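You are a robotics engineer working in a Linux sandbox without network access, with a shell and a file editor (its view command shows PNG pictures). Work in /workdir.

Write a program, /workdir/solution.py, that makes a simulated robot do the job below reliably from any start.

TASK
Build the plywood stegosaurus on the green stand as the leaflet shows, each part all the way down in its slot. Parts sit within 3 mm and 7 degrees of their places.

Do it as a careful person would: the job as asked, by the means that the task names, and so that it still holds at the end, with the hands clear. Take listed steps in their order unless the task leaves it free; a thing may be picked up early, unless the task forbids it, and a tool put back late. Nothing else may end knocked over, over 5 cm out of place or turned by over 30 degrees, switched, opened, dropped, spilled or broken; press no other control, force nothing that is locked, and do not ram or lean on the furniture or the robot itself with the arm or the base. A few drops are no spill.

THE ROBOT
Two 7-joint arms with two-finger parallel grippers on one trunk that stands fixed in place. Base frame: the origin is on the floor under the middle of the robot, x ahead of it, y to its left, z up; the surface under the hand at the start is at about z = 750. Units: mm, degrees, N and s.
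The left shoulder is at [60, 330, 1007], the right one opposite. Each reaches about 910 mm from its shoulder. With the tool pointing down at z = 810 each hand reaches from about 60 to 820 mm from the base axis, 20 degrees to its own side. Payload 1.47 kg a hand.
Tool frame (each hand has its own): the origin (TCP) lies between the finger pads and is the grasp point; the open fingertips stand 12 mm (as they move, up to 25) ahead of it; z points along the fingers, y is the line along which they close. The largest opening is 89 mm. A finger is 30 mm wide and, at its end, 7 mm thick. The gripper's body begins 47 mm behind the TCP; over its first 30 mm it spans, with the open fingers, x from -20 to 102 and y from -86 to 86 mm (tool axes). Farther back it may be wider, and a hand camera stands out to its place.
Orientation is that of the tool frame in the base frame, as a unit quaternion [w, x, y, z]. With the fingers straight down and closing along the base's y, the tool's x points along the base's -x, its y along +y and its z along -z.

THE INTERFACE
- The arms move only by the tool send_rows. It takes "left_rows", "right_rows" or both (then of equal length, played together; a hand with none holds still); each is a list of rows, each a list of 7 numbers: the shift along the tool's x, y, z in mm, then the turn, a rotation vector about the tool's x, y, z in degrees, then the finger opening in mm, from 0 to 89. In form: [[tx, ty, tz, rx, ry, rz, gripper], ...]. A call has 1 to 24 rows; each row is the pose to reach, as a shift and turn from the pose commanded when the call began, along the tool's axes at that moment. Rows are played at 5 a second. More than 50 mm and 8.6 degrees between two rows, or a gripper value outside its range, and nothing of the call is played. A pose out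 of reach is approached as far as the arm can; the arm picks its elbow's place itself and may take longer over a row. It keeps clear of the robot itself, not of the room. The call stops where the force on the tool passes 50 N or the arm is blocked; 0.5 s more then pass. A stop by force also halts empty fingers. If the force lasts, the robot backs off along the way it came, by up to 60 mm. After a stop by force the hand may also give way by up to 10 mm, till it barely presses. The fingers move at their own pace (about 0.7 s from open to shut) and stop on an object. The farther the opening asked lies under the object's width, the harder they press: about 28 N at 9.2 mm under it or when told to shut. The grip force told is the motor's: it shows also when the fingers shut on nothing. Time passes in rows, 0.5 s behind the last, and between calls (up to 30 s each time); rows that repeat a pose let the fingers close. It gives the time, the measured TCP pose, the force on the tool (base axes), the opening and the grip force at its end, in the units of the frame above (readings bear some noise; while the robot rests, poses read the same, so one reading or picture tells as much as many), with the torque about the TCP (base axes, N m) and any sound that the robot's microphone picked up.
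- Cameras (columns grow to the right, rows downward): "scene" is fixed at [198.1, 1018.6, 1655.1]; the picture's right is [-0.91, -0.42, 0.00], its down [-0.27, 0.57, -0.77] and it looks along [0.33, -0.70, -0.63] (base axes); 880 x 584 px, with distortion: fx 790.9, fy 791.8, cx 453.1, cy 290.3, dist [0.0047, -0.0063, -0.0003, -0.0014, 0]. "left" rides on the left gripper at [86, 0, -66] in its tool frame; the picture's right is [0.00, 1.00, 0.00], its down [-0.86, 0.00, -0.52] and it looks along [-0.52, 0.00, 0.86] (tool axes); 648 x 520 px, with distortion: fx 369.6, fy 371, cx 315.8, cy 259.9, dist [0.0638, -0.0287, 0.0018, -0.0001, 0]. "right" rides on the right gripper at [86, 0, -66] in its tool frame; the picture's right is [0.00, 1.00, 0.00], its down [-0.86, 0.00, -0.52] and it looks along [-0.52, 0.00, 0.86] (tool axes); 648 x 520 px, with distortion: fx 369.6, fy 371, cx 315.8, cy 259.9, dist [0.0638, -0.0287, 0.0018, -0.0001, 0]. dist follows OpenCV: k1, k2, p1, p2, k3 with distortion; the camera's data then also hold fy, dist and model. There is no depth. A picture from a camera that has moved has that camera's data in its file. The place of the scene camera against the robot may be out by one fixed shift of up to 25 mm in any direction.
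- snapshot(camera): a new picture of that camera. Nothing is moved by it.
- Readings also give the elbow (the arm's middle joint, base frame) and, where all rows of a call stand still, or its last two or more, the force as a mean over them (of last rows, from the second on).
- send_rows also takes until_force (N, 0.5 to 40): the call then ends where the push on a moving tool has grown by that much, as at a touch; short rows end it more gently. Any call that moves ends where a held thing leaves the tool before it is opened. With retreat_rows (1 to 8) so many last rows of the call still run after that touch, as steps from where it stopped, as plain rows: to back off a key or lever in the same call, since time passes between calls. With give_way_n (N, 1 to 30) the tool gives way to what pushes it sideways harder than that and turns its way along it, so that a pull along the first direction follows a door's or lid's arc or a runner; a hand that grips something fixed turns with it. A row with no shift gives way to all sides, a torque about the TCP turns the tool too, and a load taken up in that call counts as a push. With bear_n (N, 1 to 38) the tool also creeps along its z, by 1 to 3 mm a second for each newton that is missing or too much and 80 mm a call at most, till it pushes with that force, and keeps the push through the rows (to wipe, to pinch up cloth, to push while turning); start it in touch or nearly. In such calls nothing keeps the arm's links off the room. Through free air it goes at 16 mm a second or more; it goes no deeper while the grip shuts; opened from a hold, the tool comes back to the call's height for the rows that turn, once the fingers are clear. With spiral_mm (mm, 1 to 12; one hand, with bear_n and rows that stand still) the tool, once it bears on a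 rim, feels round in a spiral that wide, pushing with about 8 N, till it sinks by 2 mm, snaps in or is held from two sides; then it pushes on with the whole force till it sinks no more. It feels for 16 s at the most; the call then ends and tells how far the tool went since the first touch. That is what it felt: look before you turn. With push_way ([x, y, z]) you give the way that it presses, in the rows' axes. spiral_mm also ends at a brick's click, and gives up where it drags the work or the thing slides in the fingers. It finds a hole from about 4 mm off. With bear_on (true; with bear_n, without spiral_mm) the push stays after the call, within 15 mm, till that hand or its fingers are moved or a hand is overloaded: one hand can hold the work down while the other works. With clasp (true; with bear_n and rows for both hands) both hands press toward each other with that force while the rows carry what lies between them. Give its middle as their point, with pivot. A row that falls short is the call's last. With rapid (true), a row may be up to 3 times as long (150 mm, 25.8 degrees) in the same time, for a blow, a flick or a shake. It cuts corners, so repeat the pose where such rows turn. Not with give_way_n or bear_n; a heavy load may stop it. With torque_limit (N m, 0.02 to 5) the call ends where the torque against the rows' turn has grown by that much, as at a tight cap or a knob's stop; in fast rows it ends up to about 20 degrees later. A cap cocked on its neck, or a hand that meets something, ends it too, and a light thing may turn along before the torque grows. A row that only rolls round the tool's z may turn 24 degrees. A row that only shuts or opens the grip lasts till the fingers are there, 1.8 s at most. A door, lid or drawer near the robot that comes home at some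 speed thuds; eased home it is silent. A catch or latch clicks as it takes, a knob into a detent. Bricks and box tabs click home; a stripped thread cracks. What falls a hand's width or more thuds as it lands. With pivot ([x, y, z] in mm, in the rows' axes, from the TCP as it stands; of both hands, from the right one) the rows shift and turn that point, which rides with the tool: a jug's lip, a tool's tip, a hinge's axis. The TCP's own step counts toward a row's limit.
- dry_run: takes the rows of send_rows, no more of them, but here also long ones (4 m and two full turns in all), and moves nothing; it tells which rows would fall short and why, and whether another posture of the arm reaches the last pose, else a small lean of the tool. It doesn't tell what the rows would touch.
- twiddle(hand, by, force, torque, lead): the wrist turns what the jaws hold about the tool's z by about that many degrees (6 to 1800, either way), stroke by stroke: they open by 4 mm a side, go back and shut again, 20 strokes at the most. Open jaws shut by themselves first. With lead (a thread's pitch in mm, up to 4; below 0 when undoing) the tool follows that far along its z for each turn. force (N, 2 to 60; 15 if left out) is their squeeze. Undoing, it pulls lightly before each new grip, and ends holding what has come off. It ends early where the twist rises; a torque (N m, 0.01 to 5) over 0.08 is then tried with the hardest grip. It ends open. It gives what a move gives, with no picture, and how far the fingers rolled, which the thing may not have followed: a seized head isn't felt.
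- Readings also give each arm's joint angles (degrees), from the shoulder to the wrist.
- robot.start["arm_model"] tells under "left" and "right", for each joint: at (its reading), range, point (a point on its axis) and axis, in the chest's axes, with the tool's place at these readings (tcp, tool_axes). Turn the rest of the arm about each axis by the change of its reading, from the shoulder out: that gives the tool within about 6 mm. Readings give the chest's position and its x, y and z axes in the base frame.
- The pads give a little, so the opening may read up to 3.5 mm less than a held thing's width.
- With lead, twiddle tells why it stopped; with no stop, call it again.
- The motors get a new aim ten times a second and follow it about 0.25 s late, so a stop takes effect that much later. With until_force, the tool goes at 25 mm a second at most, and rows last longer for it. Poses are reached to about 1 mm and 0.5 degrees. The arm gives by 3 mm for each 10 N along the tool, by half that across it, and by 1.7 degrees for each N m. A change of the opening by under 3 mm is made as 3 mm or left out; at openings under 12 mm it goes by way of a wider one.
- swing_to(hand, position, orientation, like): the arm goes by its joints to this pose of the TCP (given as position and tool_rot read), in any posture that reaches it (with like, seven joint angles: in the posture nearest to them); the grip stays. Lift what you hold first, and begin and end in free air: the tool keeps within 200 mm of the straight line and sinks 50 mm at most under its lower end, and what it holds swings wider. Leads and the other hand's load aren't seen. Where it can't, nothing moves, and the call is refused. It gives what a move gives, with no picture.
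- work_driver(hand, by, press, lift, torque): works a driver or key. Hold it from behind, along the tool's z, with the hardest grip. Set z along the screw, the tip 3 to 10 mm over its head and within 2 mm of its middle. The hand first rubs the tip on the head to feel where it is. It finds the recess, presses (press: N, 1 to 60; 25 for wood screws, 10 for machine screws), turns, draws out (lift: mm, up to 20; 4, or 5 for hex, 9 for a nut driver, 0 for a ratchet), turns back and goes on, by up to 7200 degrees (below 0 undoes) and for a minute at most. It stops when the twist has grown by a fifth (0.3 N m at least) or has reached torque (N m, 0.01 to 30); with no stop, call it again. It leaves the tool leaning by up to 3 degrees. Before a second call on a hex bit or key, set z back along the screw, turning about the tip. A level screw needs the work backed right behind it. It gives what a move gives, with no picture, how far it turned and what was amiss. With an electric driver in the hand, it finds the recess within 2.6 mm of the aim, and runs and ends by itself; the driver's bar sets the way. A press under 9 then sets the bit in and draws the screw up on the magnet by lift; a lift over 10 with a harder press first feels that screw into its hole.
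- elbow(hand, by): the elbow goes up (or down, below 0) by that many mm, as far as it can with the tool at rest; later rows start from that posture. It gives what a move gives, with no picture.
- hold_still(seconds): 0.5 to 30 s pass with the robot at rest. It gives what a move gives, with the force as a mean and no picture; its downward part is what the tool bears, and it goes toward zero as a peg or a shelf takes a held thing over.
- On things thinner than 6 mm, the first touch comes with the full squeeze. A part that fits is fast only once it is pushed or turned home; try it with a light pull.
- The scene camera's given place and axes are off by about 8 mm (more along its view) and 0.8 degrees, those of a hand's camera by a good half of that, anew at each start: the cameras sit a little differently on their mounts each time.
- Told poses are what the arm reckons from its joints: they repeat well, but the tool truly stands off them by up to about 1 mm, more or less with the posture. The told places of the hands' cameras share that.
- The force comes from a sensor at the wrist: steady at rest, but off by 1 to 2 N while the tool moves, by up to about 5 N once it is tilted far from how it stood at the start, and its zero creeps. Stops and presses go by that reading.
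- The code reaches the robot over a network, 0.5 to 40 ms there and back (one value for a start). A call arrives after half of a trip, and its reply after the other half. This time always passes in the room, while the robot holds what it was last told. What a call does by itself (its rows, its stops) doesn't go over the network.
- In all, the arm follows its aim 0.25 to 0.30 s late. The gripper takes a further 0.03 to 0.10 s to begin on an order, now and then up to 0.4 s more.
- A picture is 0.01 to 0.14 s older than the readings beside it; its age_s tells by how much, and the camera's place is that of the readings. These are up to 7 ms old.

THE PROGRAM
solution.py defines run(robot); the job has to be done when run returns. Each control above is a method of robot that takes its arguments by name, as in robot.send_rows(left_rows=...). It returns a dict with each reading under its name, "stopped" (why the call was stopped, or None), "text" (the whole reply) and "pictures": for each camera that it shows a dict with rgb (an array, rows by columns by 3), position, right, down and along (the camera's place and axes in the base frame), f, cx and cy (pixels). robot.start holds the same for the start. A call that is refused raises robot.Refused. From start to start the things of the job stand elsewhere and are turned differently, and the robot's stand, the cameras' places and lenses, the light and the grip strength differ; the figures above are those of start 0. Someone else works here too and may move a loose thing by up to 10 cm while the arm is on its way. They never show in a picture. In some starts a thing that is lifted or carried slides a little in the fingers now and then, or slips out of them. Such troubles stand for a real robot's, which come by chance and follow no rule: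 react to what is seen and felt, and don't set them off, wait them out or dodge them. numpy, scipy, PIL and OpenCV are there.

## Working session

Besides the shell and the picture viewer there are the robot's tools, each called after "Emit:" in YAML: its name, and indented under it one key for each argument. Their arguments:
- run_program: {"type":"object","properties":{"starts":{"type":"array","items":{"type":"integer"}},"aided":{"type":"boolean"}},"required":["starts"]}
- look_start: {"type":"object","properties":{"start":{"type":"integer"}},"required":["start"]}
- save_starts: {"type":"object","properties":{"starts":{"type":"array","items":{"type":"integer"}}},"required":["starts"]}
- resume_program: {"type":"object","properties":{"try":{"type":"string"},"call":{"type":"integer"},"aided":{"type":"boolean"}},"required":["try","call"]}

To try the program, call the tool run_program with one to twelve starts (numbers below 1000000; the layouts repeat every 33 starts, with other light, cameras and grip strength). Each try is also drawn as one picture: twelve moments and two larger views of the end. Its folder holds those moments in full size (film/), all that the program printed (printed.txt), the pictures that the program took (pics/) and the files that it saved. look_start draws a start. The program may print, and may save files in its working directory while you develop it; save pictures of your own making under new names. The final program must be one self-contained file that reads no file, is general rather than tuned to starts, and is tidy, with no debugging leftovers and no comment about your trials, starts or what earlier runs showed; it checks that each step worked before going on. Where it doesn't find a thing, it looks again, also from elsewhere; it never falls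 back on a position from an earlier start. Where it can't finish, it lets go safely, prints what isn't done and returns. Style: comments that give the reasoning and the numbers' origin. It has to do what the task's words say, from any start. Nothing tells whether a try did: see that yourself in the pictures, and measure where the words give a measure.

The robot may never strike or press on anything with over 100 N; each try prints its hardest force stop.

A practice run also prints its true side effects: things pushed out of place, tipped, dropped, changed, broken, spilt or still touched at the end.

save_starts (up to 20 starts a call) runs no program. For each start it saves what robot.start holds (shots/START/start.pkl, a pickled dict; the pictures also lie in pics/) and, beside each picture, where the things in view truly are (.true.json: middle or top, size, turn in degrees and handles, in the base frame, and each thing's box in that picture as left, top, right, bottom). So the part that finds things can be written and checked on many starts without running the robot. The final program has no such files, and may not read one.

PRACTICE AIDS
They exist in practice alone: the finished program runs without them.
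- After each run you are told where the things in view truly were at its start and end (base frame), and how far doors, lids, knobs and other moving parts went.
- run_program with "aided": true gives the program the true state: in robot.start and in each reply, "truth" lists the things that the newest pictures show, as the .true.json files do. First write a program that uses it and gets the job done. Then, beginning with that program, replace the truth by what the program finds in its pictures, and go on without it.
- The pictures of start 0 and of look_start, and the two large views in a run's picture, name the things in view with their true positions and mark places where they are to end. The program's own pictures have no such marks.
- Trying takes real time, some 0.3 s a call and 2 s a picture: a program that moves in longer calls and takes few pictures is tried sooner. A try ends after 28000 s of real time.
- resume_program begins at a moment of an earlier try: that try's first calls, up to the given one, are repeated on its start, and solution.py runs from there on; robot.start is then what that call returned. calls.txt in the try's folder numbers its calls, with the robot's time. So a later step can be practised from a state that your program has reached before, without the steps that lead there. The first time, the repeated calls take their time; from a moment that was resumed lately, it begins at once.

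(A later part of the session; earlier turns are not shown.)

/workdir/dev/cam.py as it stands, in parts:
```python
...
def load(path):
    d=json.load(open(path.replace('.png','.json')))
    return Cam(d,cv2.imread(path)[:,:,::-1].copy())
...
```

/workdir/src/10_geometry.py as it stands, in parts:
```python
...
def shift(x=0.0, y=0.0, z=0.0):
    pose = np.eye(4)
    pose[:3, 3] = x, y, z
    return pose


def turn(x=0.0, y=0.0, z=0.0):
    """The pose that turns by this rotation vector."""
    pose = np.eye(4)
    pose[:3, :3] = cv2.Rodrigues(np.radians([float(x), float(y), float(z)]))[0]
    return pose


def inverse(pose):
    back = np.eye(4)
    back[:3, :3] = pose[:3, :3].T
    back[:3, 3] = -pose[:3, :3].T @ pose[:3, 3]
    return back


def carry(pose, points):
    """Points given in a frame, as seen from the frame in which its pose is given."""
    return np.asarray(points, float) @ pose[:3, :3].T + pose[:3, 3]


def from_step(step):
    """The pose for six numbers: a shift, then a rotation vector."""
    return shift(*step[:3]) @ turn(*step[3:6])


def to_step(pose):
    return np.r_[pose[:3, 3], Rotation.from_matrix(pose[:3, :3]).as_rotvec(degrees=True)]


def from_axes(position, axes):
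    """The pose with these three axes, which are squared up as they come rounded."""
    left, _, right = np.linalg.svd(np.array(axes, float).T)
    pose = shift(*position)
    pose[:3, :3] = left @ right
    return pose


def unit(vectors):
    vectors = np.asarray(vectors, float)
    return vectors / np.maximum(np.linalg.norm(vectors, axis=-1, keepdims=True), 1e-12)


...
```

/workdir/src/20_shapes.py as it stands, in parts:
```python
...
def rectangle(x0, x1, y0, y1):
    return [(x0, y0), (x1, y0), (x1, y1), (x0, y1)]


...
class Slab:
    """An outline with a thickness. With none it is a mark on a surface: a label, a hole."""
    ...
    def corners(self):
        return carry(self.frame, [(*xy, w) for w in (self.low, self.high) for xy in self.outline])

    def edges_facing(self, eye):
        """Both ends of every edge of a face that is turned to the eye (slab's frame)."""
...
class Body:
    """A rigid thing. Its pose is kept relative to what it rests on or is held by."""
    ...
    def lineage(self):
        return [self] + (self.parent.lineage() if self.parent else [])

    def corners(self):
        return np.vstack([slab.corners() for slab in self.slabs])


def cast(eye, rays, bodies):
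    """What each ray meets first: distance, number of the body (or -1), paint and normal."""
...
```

View /workdir/pics/a.png

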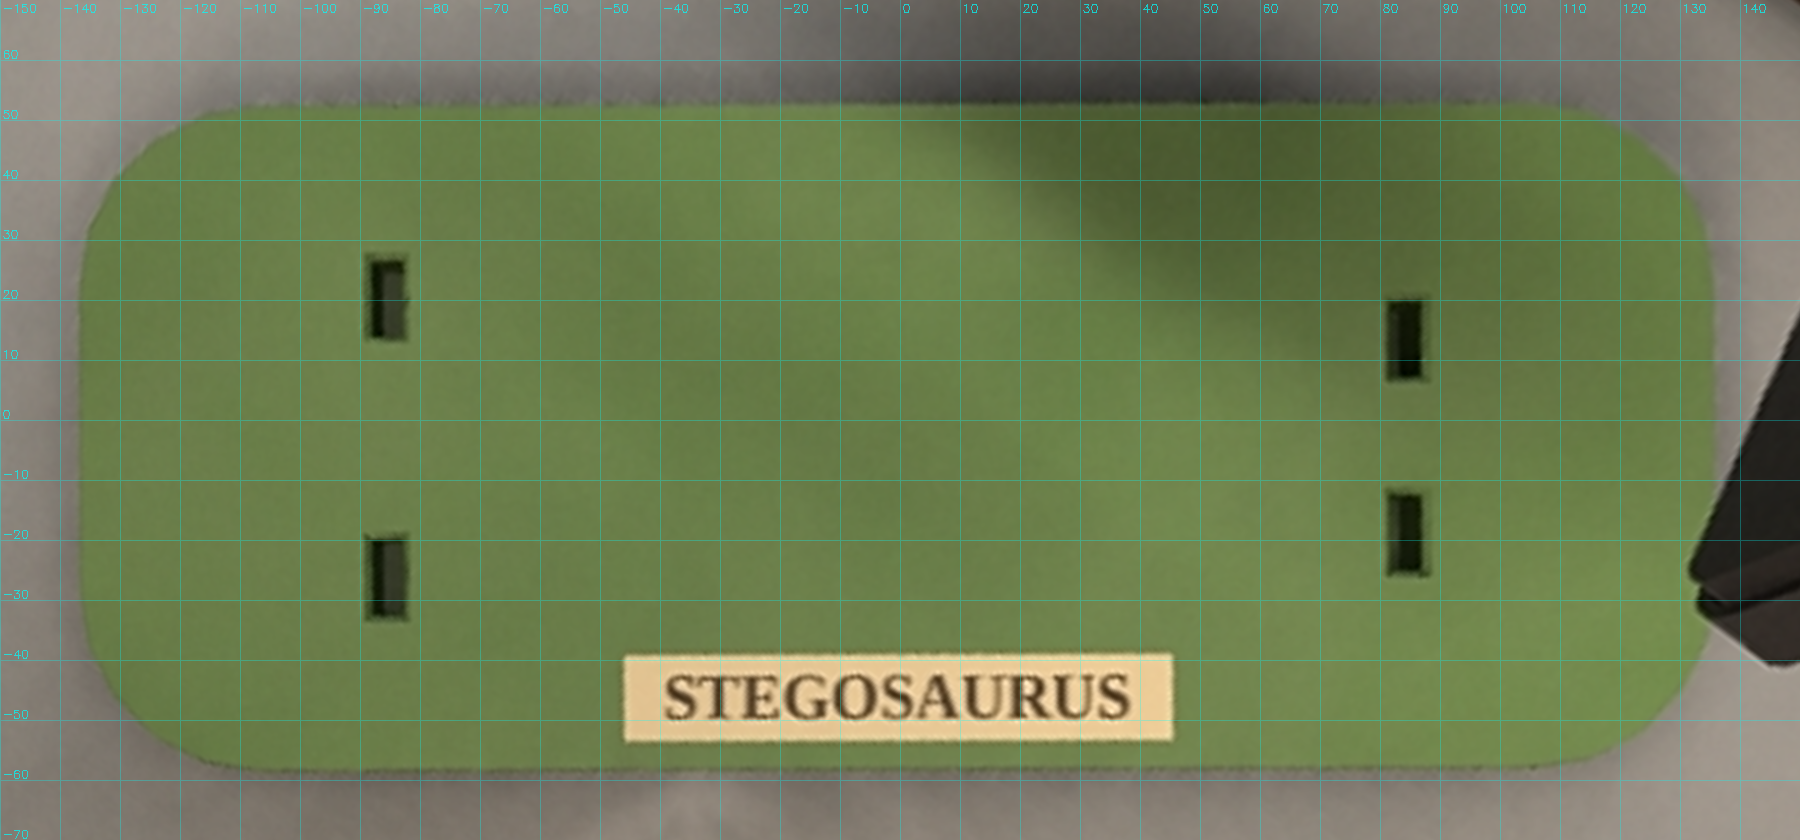

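```bash
cd /workdir; cat > src/30_vision.py <<'EOF'
# ----------------------------------------------------------------------------------------------
# Vision: the edges of the shapes are laid over a picture and shifted till they match it
# ----------------------------------------------------------------------------------------------

# Log colours are compared as brightness and two hues. Hue counts threefold: shade leaves it alone.
TONES = np.array([[1 / 3, 1 / 3, 1 / 3], [2.1, 0.0, -2.1], [-1.2, 2.4, -1.2]]).T
UPRIGHT_SHADE = 0.40  # an upright face is this much darker (log) than a level one
EDGE_NOISE = 1.0  # px; generous, since the errors of neighbouring samples go together
GAMMA = 2.2


class View:
    """A hand camera's picture, freed of distortion, and where the tool stood for it."""

    def __init__(self, picture, eye):
        self.eye = eye
        self.focal = np.array([picture["f"], picture.get("fy", picture["f"])], float)
        self.centre = np.array([picture["cx"], picture["cy"]], float)
        lens = np.array([[self.focal[0], 0, self.centre[0]], [0, self.focal[1], self.centre[1]],
                         [0, 0, 1]])
        self.size = np.array(picture["rgb"].shape[1::-1])
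        maps = cv2.initUndistortRectifyMap(lens, np.array(picture.get("dist", [0.0] * 5), float),
                                           None, lens, tuple(self.size), cv2.CV_32FC1)
        self.rgb = cv2.remap(picture["rgb"], *maps, cv2.INTER_CUBIC, borderMode=cv2.BORDER_REPLICATE)
        self.valid = ((maps[0] > 4) & (maps[0] < self.size[0] - 5)
                      & (maps[1] > 4) & (maps[1] < self.size[1] - 5))
        told = from_axes(picture["position"], [picture[k] for k in ("right", "down", "along")])
        self.tool = Body("tool", local=told @ inverse(eye.told_mount))
        self.gap = eye.gap

    def enter(self):
        """Set the hand, with its camera and what it holds, to where it was for this picture."""
        self.eye.hand.parent = self.tool
        self.eye.fingers.slabs = finger_slabs(self.gap)
        return self.eye.mount.pose

    def tones(self):
        """The picture as brightness and hues; the offset keeps the grain of dark places down."""
        return np.log(self.rgb.astype(np.float32) + 8) @ TONES.astype(np.float32)

    def pixels(self, seen):
        """Where points in the camera's frame show."""
        return seen[..., :2] / np.maximum(seen[..., 2:], 1.0) * self.focal + self.centre

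    def project(self, points):
        return self.pixels(carry(inverse(self.enter()), points))

    def rays(self, pixels):
        flat = (pixels - self.centre) / self.focal
        return unit(np.c_[flat, np.ones(len(flat))]) @ self.enter()[:3, :3].T

    def shows(self, pixels):
        whole = np.clip(np.rint(pixels), 0, self.size - 1).astype(int)
        return self.valid[whole[..., 1], whole[..., 0]]


def sample(image, pixels):
    pixels = pixels.astype(np.float32)
    return cv2.remap(image, pixels[..., 0], pixels[..., 1], cv2.INTER_LINEAR,
                     borderMode=cv2.BORDER_REPLICATE)


class Edges:
    """Points along the edges of some bodies that a view should show, with the step in colour."""

    def __init__(self, view, bodies, scene, spacing=4.0):
        self.view, self.bodies = view, list(bodies)
        camera = view.enter()
        owner, local, tangent = self.spread(camera, spacing)
        self.owner, self.local = owner, local
        seen = self.seen()
        pixels = view.pixels(seen)
        across = unit((view.pixels(seen + 0.1 * tangent) - pixels)[:, ::-1] * (1, -1))
        keep = np.flatnonzero((seen[:, 2] > 30) & view.shows(pixels))

        # Five rays a point: is it hidden, and do 3 px on each side show one even surface?
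        offsets = np.array([-3.0, -0.7, 0.0, 0.7, 3.0])
        probes = pixels[keep, None] + offsets[:, None] * across[keep, None]
        others = [body for body in scene if body not in self.bodies]
        far, _, paint, normal = cast(camera[:3, 3], view.rays(probes.reshape(-1, 2)),
                                     self.bodies + others + [view.eye.fingers])
        far, paint = far.reshape(-1, 5), paint.reshape(-1, 5)
        shade = UPRIGHT_SHADE * (1 - np.clip(normal[:, 2], 0, 1)).reshape(-1, 5, 1)
        tone = (LOG_PAINTS[paint] - shade) @ TONES
        depth = np.linalg.norm(seen[keep], axis=1)
        step = tone[:, 3] - tone[:, 1]
        good = ((far[:, 2] > depth - 0.5) & (far[:, [1, 3]].min(1) < depth + 8)
                & (paint != PAINT["hand"]).all(1) & (np.linalg.norm(step, axis=1) > 0.2)
                & (np.abs(tone[:, [0, 4]] - tone[:, [1, 3]]).max((1, 2)) < 0.12))
        keep = keep[good]
        self.owner, self.local, self.across = owner[keep], local[keep], across[keep]
        self.step = step[good]
        # Where only the shading differs, the light decides how strong the edge is.
        self.trust = np.where(np.abs(self.step[:, 1:]).max(1) < 0.25, 0.4, 1.0)
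        self.found = self.strength = None

    def spread(self, camera, spacing):
        """Points so many pixels apart along all edges: their body, place on it and direction."""
        owners, places, tangents = [np.zeros(0, int)], [np.zeros((0, 3))], [np.zeros((0, 3))]
        for number, body in enumerate(self.bodies):
            for slab in body.slabs:
                frame = inverse(camera) @ body.pose @ slab.frame
                starts, ends = slab.edges_facing(inverse(frame)[:3, 3])
                a, b = carry(frame, starts), carry(frame, ends)
                length = np.linalg.norm(self.view.pixels(b) - self.view.pixels(a), axis=1)
                length = np.clip(length, 1e-6, 1000)
                counts = np.where(length > 4, np.ceil((length - 3.9) / spacing), 0).astype(int)
                edge = np.repeat(np.arange(len(counts)), counts)
                index = np.arange(len(edge)) - np.repeat(np.cumsum(counts) - counts, counts)
                share = 0.5 + (index - (counts[edge] - 1) / 2) * spacing / length[edge]
                owners.append(np.full(len(edge), number))
                places.append(carry(slab.frame, starts[edge] + (ends - starts)[edge] * share[:, None]))
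                tangents.append(unit(b - a)[edge])
        return np.concatenate(owners), np.vstack(places), np.vstack(tangents)

    def seen(self):
        """The points in the camera's frame, with the bodies where they are now thought to be."""
        back = inverse(self.view.enter())
        poses = np.array([back @ body.pose for body in self.bodies])[self.owner]
        return np.einsum("nij,nj->ni", poses[:, :3, :3], self.local) + poses[:, :3, 3]

    def likeness(self, steps):
        """0 to 1: how well measured colour steps (..., point, 3) agree with the expected ones."""
        size = np.linalg.norm(self.step, axis=1)
        along = np.maximum((steps * self.step).sum(-1) / size, 0)
        agreement = along ** 2 / ((steps ** 2).sum(-1) + 1e-4)
        return agreement * np.tanh(along / (0.5 * size))

    def search(self, reach):
        """Look up to so many pixels across each edge for the best matching colour step."""
        self.strength, self.found = np.zeros(len(self.owner)), np.zeros((len(self.owner), 2))
        if not len(self.owner):
            return
        pixels = self.view.pixels(self.seen())
        offsets = np.arange(-reach - 4, reach + 4.1, 0.5)
        line = pixels + offsets[:, None, None] * self.across
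        along = self.across[:, ::-1] * (1, -1)
        image = self.view.rgb.astype(np.float32)
        strip = sum(sample(image, line + k * along) for k in (-1.2, 0, 1.2)) / 3
        tones = np.log(strip + 8) @ TONES
        likeness = self.likeness(tones[8:] - tones[:-8])[4:-4]

        # The edge lies where the light changes fastest from the one colour to the other.
        light = cv2.GaussianBlur((strip / 255) ** GAMMA, (1, 7), 1.2)
        change = unit(light[8:] - light[:-8])[4:-4]
        slope = light[2:] - light[:-2]
        before, here, after = ((slope[7 + k:len(slope) - 7 + k] * change).sum(-1) for k in (-1, 0, 1))
        offsets = offsets[8:-8]
        merit = likeness * (here >= before) * (here > after) * (here > 0)
        best = (merit * (1 - 0.4 * (offsets[:, None] / reach) ** 2)).argmax(0), np.arange(len(pixels))
        bend = np.minimum(before[best] + after[best] - 2 * here[best], -1e-9)
        offset = offsets[best[0]] + 0.5 * np.clip((before[best] - after[best]) / (2 * bend), -1, 1)
        self.found = pixels + offset[:, None] * self.across
        self.strength = np.where(merit[best] > 0.2, merit[best], 0.0)

    def misses(self):
        return ((self.view.pixels(self.seen()) - self.found) * self.across).sum(1)

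    def slopes(self, frame):
        """How the misses change with a small step (mm, degrees) of a frame, in its own axes."""
        seen, camera = self.seen(), self.view.enter()
        moved = np.array([frame in body.lineage() for body in self.bodies], float)[self.owner]
        moved -= frame in self.view.eye.mount.lineage()
        scaled = self.across * self.view.focal / seen[:, 2:]
        push = np.c_[scaled, -(scaled * seen[:, :2]).sum(1) / seen[:, 2]] * moved[:, None]
        into = inverse(frame.pose) @ camera
        push = push @ into[:3, :3].T
        return np.c_[push, np.radians(np.cross(carry(into, seen), push))]


class Fit:
    """Moves the free frames till the bodies' edges match the views.

    free maps each frame to how far it may be off (three shifts and three turns in its own axes,
    0 for none). The search across the edges narrows from round to round, by reaches (px).
    """

    def __init__(self, views, bodies, scene, free, reaches=(8, 4, 2), spacing=4.0):
        self.frames = list(free)
        self.before = [frame.local.copy() for frame in self.frames]
        self.leeway = np.maximum(np.concatenate([free[frame] for frame in self.frames] + [[]]), 1e-4)
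        for reach in reaches:
            self.edges = [Edges(view, bodies, scene, spacing) for view in views]
            for edges in self.edges:
                edges.search(reach)
            for width in (0.6, 0.4, 0.3, 0.25) if self.frames else ():
                self.improve(max(width * reach, 0.6))

    def improve(self, width):
        """One Gauss-Newton step; edge points that miss by much more than width (px) drop out."""
        offsets = [to_step(inverse(old) @ frame.local) for old, frame in zip(self.before, self.frames)]
        self.normal = np.diag(self.leeway ** -2.0)
        pull = self.normal @ np.concatenate(offsets)
        for edges in self.edges:
            misses = edges.misses()
            weight = edges.strength * edges.trust / (1 + (misses / width) ** 2) ** 2 / EDGE_NOISE ** 2
            slopes = np.hstack([edges.slopes(frame) for frame in self.frames])
            self.normal += slopes.T @ (slopes * weight[:, None])
            pull += slopes.T @ (weight * misses)
        steps = -np.linalg.solve(self.normal, pull).reshape(-1, 6)
        for frame, step in zip(self.frames, steps):
            frame.local = frame.local @ from_step(step)

    def support(self, body):
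        """The share of a body's visible edge points that were found, and their number."""
        found = total = 0.0
        for edges in self.edges:
            mine = edges.trust * (edges.owner == edges.bodies.index(body))
            found += mine @ ((edges.strength > 0) & (np.abs(edges.misses()) < 1.2))
            total += mine.sum()
        return found / max(total, 1.0), total

    def doubt(self, frame):
        """The standard error of a free frame's six numbers."""
        first = 6 * self.frames.index(frame)
        return np.sqrt(np.diag(np.linalg.inv(self.normal)))[first:first + 6]

    def undo(self):
        for frame, old in zip(self.frames, self.before):
            frame.local = old.copy()


class Eye:
    """A hand's camera. Its true mount differs from the told one and is found by fitting."""

    def __init__(self, told_mount):
        self.told_mount, self.gap = told_mount, 89.0
        self.hand = Body("hand")
        self.mount = Body("mount", parent=self.hand, local=told_mount)
        self.fingers = Body("fingers", parent=self.hand)


def finger_lead(gap):
    """How far the fingertips stand ahead of the TCP; measured by touching the table."""
    return np.interp(gap, [0, 16, 40, 65, 89], [24.5, 25.4, 24.4, 20.3, 12.2])


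def finger_slabs(gap):
    """The fingers, drawn a little too large: nothing is measured in or next to their image."""
    tip, inner = finger_lead(gap) + 1.0, gap / 2 - 0.7
    slabs = []
    for side in (1, -1):
        outline = [(0, 0), (9, 0), (9, -11), (13, -11), (17, -29), (24, -34), (50, -72), (0, -72)]
        slabs.append(Slab([(side * (inner + y), tip + z) for y, z in outline], -16.5, 16.5, ACROSS, "hand"))
    return slabs


EOF
cat > dev/lib.py <<'EOF'
import glob, json, sys, os, time, pickle
for _f in sorted(glob.glob('/workdir/src/[0-9]*.py')):
    exec(compile(open(_f).read(),_f,'exec'),globals())
np.set_printoptions(precision=2,suppress=True,linewidth=170)
NOMINAL=from_axes([86.4,0,-65.6],[[0,1,0],[-0.856,0,-0.517],[-0.517,0,0.856]])
def loadpic(path):
    d=json.load(open(path[:-4]+'.json')); d['rgb']=cv2.imread(path)[:,:,::-1].copy(); return d
def picpath(run,n): return sorted(glob.glob(f'/workdir/runs/{run:03d}_*/pics/{n:03d}_[lr]*.png'))[0]
def start_mount(s,h):
    st=pickle.load(open(f'/workdir/shots/{s}/start.pkl','rb')); m=st['arm_model'][h]; p=st['pictures'][h]
    tool=from_axes(st['chest position'],st['chest axes'])@from_axes(m['tcp'],m['tool_axes'])
    return inverse(tool)@from_axes(p['position'],[p[k] for k in ('right','down','along')])
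def overlay(edges,scale=2,crop=None,flip=True,fingers=False):
    v=edges.view; im=cv2.resize(v.rgb[:,:,::-1],None,fx=scale,fy=scale,interpolation=cv2.INTER_CUBIC)
    px=v.pixels(edges.seen()); ms=edges.misses() if edges.found is not None else np.zeros(len(px))
    st=edges.strength if edges.strength is not None else np.ones(len(px))
    for p,m,s in zip(px,ms,st):
        col=(0,0,255) if s==0 else (0,255,0) if abs(m)<0.6 else (0,255,255) if abs(m)<1.2 else (255,0,255)
        cv2.circle(im,tuple(np.rint(((p+0.5)*scale-0.5)*8).astype(int).tolist()),8,col,-1,cv2.LINE_AA,3)
    if fingers:
        v.enter()
        for sl in v.eye.fingers.slabs:
            q=v.project(carry(v.eye.fingers.pose,sl.corners())); n=len(q)//2
            for part in (q[:n],q[n:]): cv2.polylines(im,[np.rint((part+0.5)*scale).astype(np.int32)],True,(255,255,0),1)
    if crop: im=im[int(crop[2]*scale):int(crop[3]*scale),int(crop[0]*scale):int(crop[1]*scale)]
    return im[::-1,::-1].copy() if flip else im
def sheet(ims,cols,out='a'):
    h=max(i.shape[0] for i in ims); w=max(i.shape[1] for i in ims)
    ims=[cv2.copyMakeBorder(i,0,h-i.shape[0],0,w-i.shape[1],0) for i in ims]
    while len(ims)%cols: ims.append(ims[0]*0)
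    cv2.imwrite(f'/workdir/pics/{out}.png',np.vstack([np.hstack(ims[i:i+cols]) for i in range(0,len(ims),cols)]))
EOF
cat > dev/calib0.py <<'EOF'
exec(open('/workdir/dev/lib.py').read())
for s in range(0,33,6):
    print(s,[to_step(inverse(NOMINAL)@start_mount(s,h)) for h in ('left','right')], pickle.load(open(f'/workdir/shots/{s}/start.pkl','rb'))['pictures']['left']['f'])
def mkstand(r=34,n=6,hw=2.8,hl=6.3):
    out=[]
    for k,(sx,sy) in enumerate([(1,1),(-1,1),(-1,-1),(1,-1)]):
        for a in np.radians(np.linspace(0,90,n+1)+90*k): out.append((sx*(135-r)+r*np.cos(a),sy*(55-r)+r*np.sin(a)))
    sl=[Slab(out,0,20,LEVEL,'green'),Slab(rectangle(-45,45,-50,-36),20.1,20.1,LEVEL,'label')]
    return Body('stand',sl,local=shift(561,109,750)@turn(z=-54))
stand=mkstand()
eyes={h:Eye(start_mount(0,h)) for h in ('left','right')}
fs=sorted(glob.glob('/workdir/runs/007*/pics/*_[lr]*.png'))[2:]+[picpath(5,n) for n in (41,43,46,48)]
views=[View(loadpic(f),eyes['left' if 'left' in f else 'right']) for f in fs]
free={stand:[2,2,0,0,0,1]}
for e in eyes.values(): free[e.mount]=[4,4,4,.5,.5,.5]
t=time.time()
f=Fit(views,[stand],[],free,reaches=(16,10,6),spacing=8)
for v in views: free[v.tool]=[.5,.5,.5,.06,.06,.06]
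f=Fit(views,[stand],[],free,reaches=(4,2,2),spacing=6)
print(time.time()-t,f.support(stand),to_step(stand.pose))
for h,e in eyes.items(): print(h,to_step(inverse(e.told_mount)@e.mount.local),f.doubt(e.mount))
for v,b,e in zip(views,f.before[3:],f.edges):
    m=e.misses()[e.strength>0]
    print(v.tool.local[:3,3]-b[:3,3],to_step(v.tool.local@inverse(b))[3:],len(m),round(1.48*np.median(abs(m)),2))
pickle.dump({h:e.mount.local for h,e in eyes.items()},open('/workdir/dev/mount0.pkl','wb'))
sheet([overlay(f.edges[i],1.4,fingers=True) for i in (2,11)],2)
EOF
python3 dev/calib0.py
```

```text
0 [array([ 0.15,  0.24, -0.72,  0.04, -0.03,  0.06]), array([-0.6 , -0.29,  0.29,  0.04, -0.04,  0.05])] 369.6
6 [array([ 0.07,  0.33, -0.8 ,  0.03, -0.02, -0.03]), array([-0.04,  0.17,  0.54,  0.02, -0.02, -0.05])] 369.6
12 [array([-0.11,  0.76, -0.7 ,  0.04,  0.1 ,  0.08]), array([-0.25, -0.64,  0.39,  0.04,  0.09,  0.09])] 369.6
18 [array([ 0.45,  0.46, -0.92, -0.07,  0.03,  0.06]), array([-0.43, -0.55,  0.22, -0.07,  0.  ,  0.05])] 369.6
24 [array([ 0.22,  0.19, -0.49, -0.07,  0.15, -0.02]), array([-0.41, -0.74,  0.11, -0.05,  0.15, -0.01])] 369.6
30 [array([ 0.02,  0.78, -0.55, -0.02, -0.04,  0.  ]), array([-0.2 , -0.71,  0.4 , -0.01, -0.04, -0.02])] 369.6
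2.846971273422241 (np.float64(0.8100188351202549), np.float64(5521.600000000001)) [560.55 109.4  750.    -0.     0.   -53.96]
left [ 1.26  1.34  2.67 -0.23 -0.01  0.07] [0.34 0.27 0.15 0.05 0.08 0.1 ]
right [ 0.62  1.02 12.27 -0.48  0.18  0.56] [0.39 0.29 0.18 0.06 0.08 0.1 ]
[-0.94 -0.23 -0.19] [ 0.01  0.04 -0.03] 251 0.42
[-0.09 -0.38  0.25] [-0.01 -0.   -0.01] 208 0.21
[-0.22  0.04  0.05] [ 0.03 -0.01 -0.01] 286 0.4
[-0.06  0.22 -0.05] [ 0.02 -0.01  0.  ] 240 0.28
[ 0.1  -0.19  0.18] [-0.01 -0.01 -0.03] 271 0.26
[0.09 0.   0.42] [-0.01 -0.01  0.01] 201 0.29
[-0.41  0.07 -0.09] [-0.02  0.01 -0.01] 273 0.29
[-0.19  0.08 -0.31] [-0.    0.01 -0.02] 280 0.32
[-0.39  0.27 -0.09] [ 0.02  0.02 -0.  ] 152 0.33
[ 0.05 -0.44 -0.13] [-0.02 -0.01  0.01] 264 0.35
[0.33 0.17 0.21] [ 0.   -0.02  0.02] 280 0.59
[-0.41 -0.14 -0.  ] [-0.    0.01 -0.01] 286 0.26
[ 0.3  -0.22  0.85] [-0.02 -0.02 -0.  ] 327 0.35
[ 0.7  -0.64  0.36] [ 0.   -0.03 -0.02] 280 0.27
[-0.1   0.32 -0.2 ] [0.03 0.01 0.02] 209 0.22
[ 0.31 -0.11 -0.05] [-0.    0.   -0.01] 225 0.26
[ 0.33  0.02 -0.26] [-0.01 -0.02 -0.02] 279 0.5
[ 0.39 -0.41 -0.59] [-0.03 -0.02  0.01] 264 0.36
[-0.2   0.28 -0.32] [0.02 0.01 0.  ] 193 0.22
[ 0.64 -0.06  0.43] [-0.01 -0.02 -0.  ] 200 0.2
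[-0.7   0.61 -0.4 ] [0.03 0.01 0.11] 218 0.45
[0.5  0.74 0.59] [ 0.01 -0.    0.  ] 287 0.38
```

View /workdir/pics/a.png

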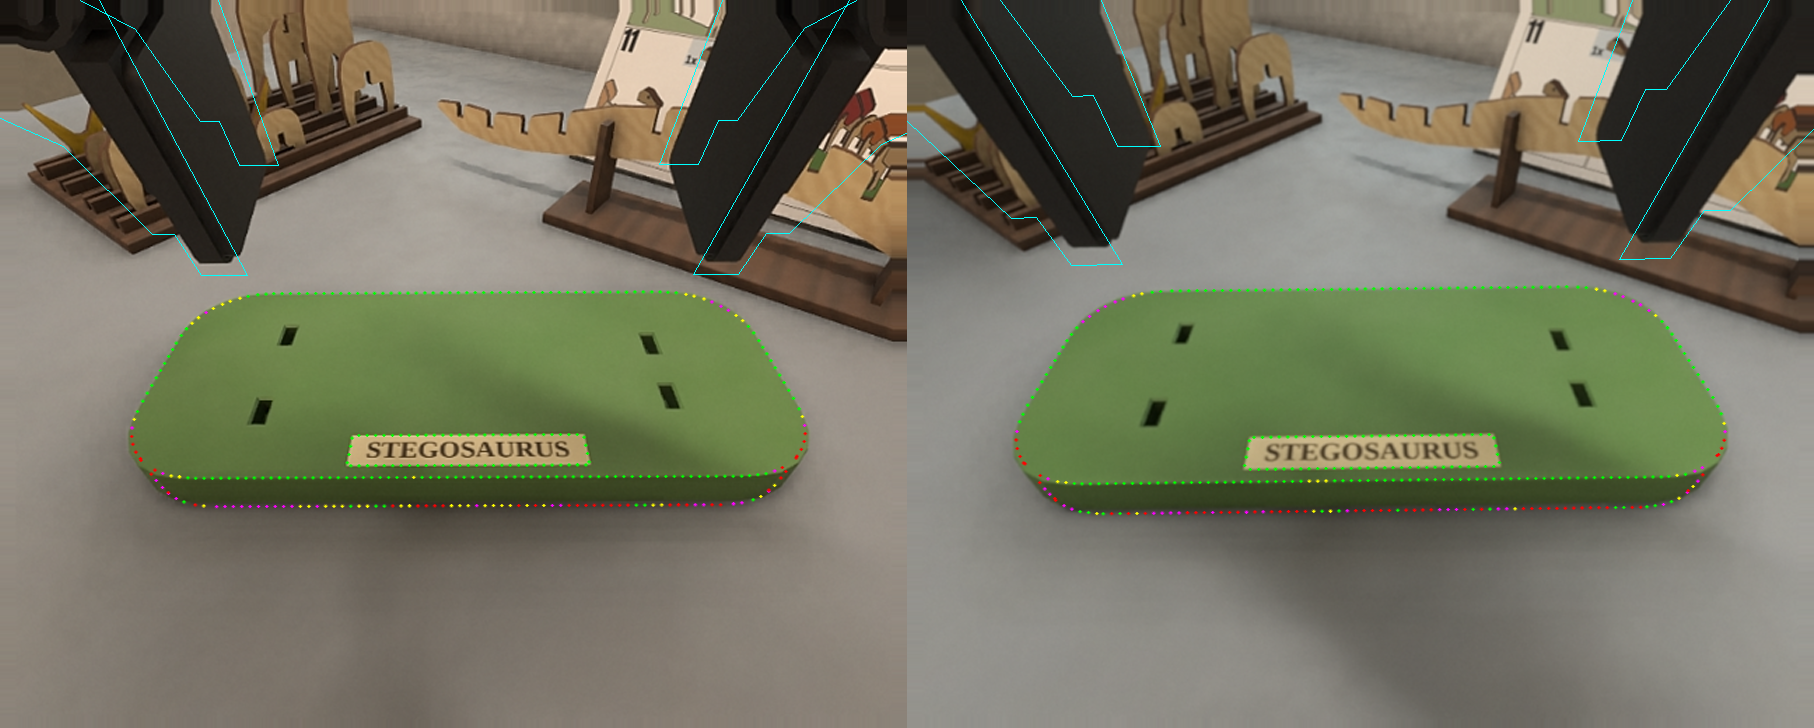

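```bash
cd /workdir && ls -la . src dev runs
```

```text
.:
total 44
drwxr-xr-x  8 agent agent 4096 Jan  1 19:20 .
drwxr-xr-x 22 root  root  4096 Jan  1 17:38 ..
drwxr-xr-x  2 agent agent 4096 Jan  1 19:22 dev
drwxr-xr-x  2 agent agent 4096 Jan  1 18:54 pics
drwxr-xr-x  9 agent agent 4096 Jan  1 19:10 runs
drwxr-xr-x 35 agent agent 4096 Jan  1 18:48 shots
-rw-r--r--  1 agent agent 4316 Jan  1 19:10 solution.py
drwxr-xr-x  2 agent agent 4096 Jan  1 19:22 src
drwxr-xr-x  3 agent agent 4096 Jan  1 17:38 start0

dev:
total 40
drwxr-xr-x 2 agent agent 4096 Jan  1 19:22 .
drwxr-xr-x 8 agent agent 4096 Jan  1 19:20 ..
-rw-r--r-- 1 agent agent 1674 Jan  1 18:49 base0.py
-rw-r--r-- 1 agent agent 1979 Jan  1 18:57 base1.py
-rw-r--r-- 1 agent agent 1631 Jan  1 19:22 calib0.py
-rw-r--r-- 1 agent agent 1380 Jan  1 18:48 cam.py
-rw-r--r-- 1 agent agent 2147 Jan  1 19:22 lib.py
-rw-r--r-- 1 agent agent  900 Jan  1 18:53 mont.py
-rw-r--r-- 1 agent agent  457 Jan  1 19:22 mount0.pkl
-rw-r--r-- 1 agent agent  944 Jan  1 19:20 rect.py

runs:
total 36
drwxr-xr-x 9 agent agent 4096 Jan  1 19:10 .
drwxr-xr-x 8 agent agent 4096 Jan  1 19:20 ..
drwxr-xr-x 3 agent agent 4096 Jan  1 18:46 002_start1
drwxr-xr-x 4 agent agent 4096 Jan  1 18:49 004_start0
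drwxr-xr-x 4 agent agent 4096 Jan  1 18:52 005_start0
drwxr-xr-x 4 agent agent 4096 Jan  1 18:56 006_start0
drwxr-xr-x 4 agent agent 4096 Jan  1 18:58 007_start0
drwxr-xr-x 4 agent agent 4096 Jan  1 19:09 008_start0
drwxr-xr-x 4 agent agent 4096 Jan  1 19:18 009_start0

src:
total 36
drwxr-xr-x 2 agent agent  4096 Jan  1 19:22 .
drwxr-xr-x 8 agent agent  4096 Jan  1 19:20 ..
-rw-r--r-- 1 agent agent  1990 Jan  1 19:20 10_geometry.py
-rw-r--r-- 1 agent agent  6539 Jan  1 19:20 20_shapes.py
-rw-r--r-- 1 agent agent 12760 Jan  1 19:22 30_vision.py
```

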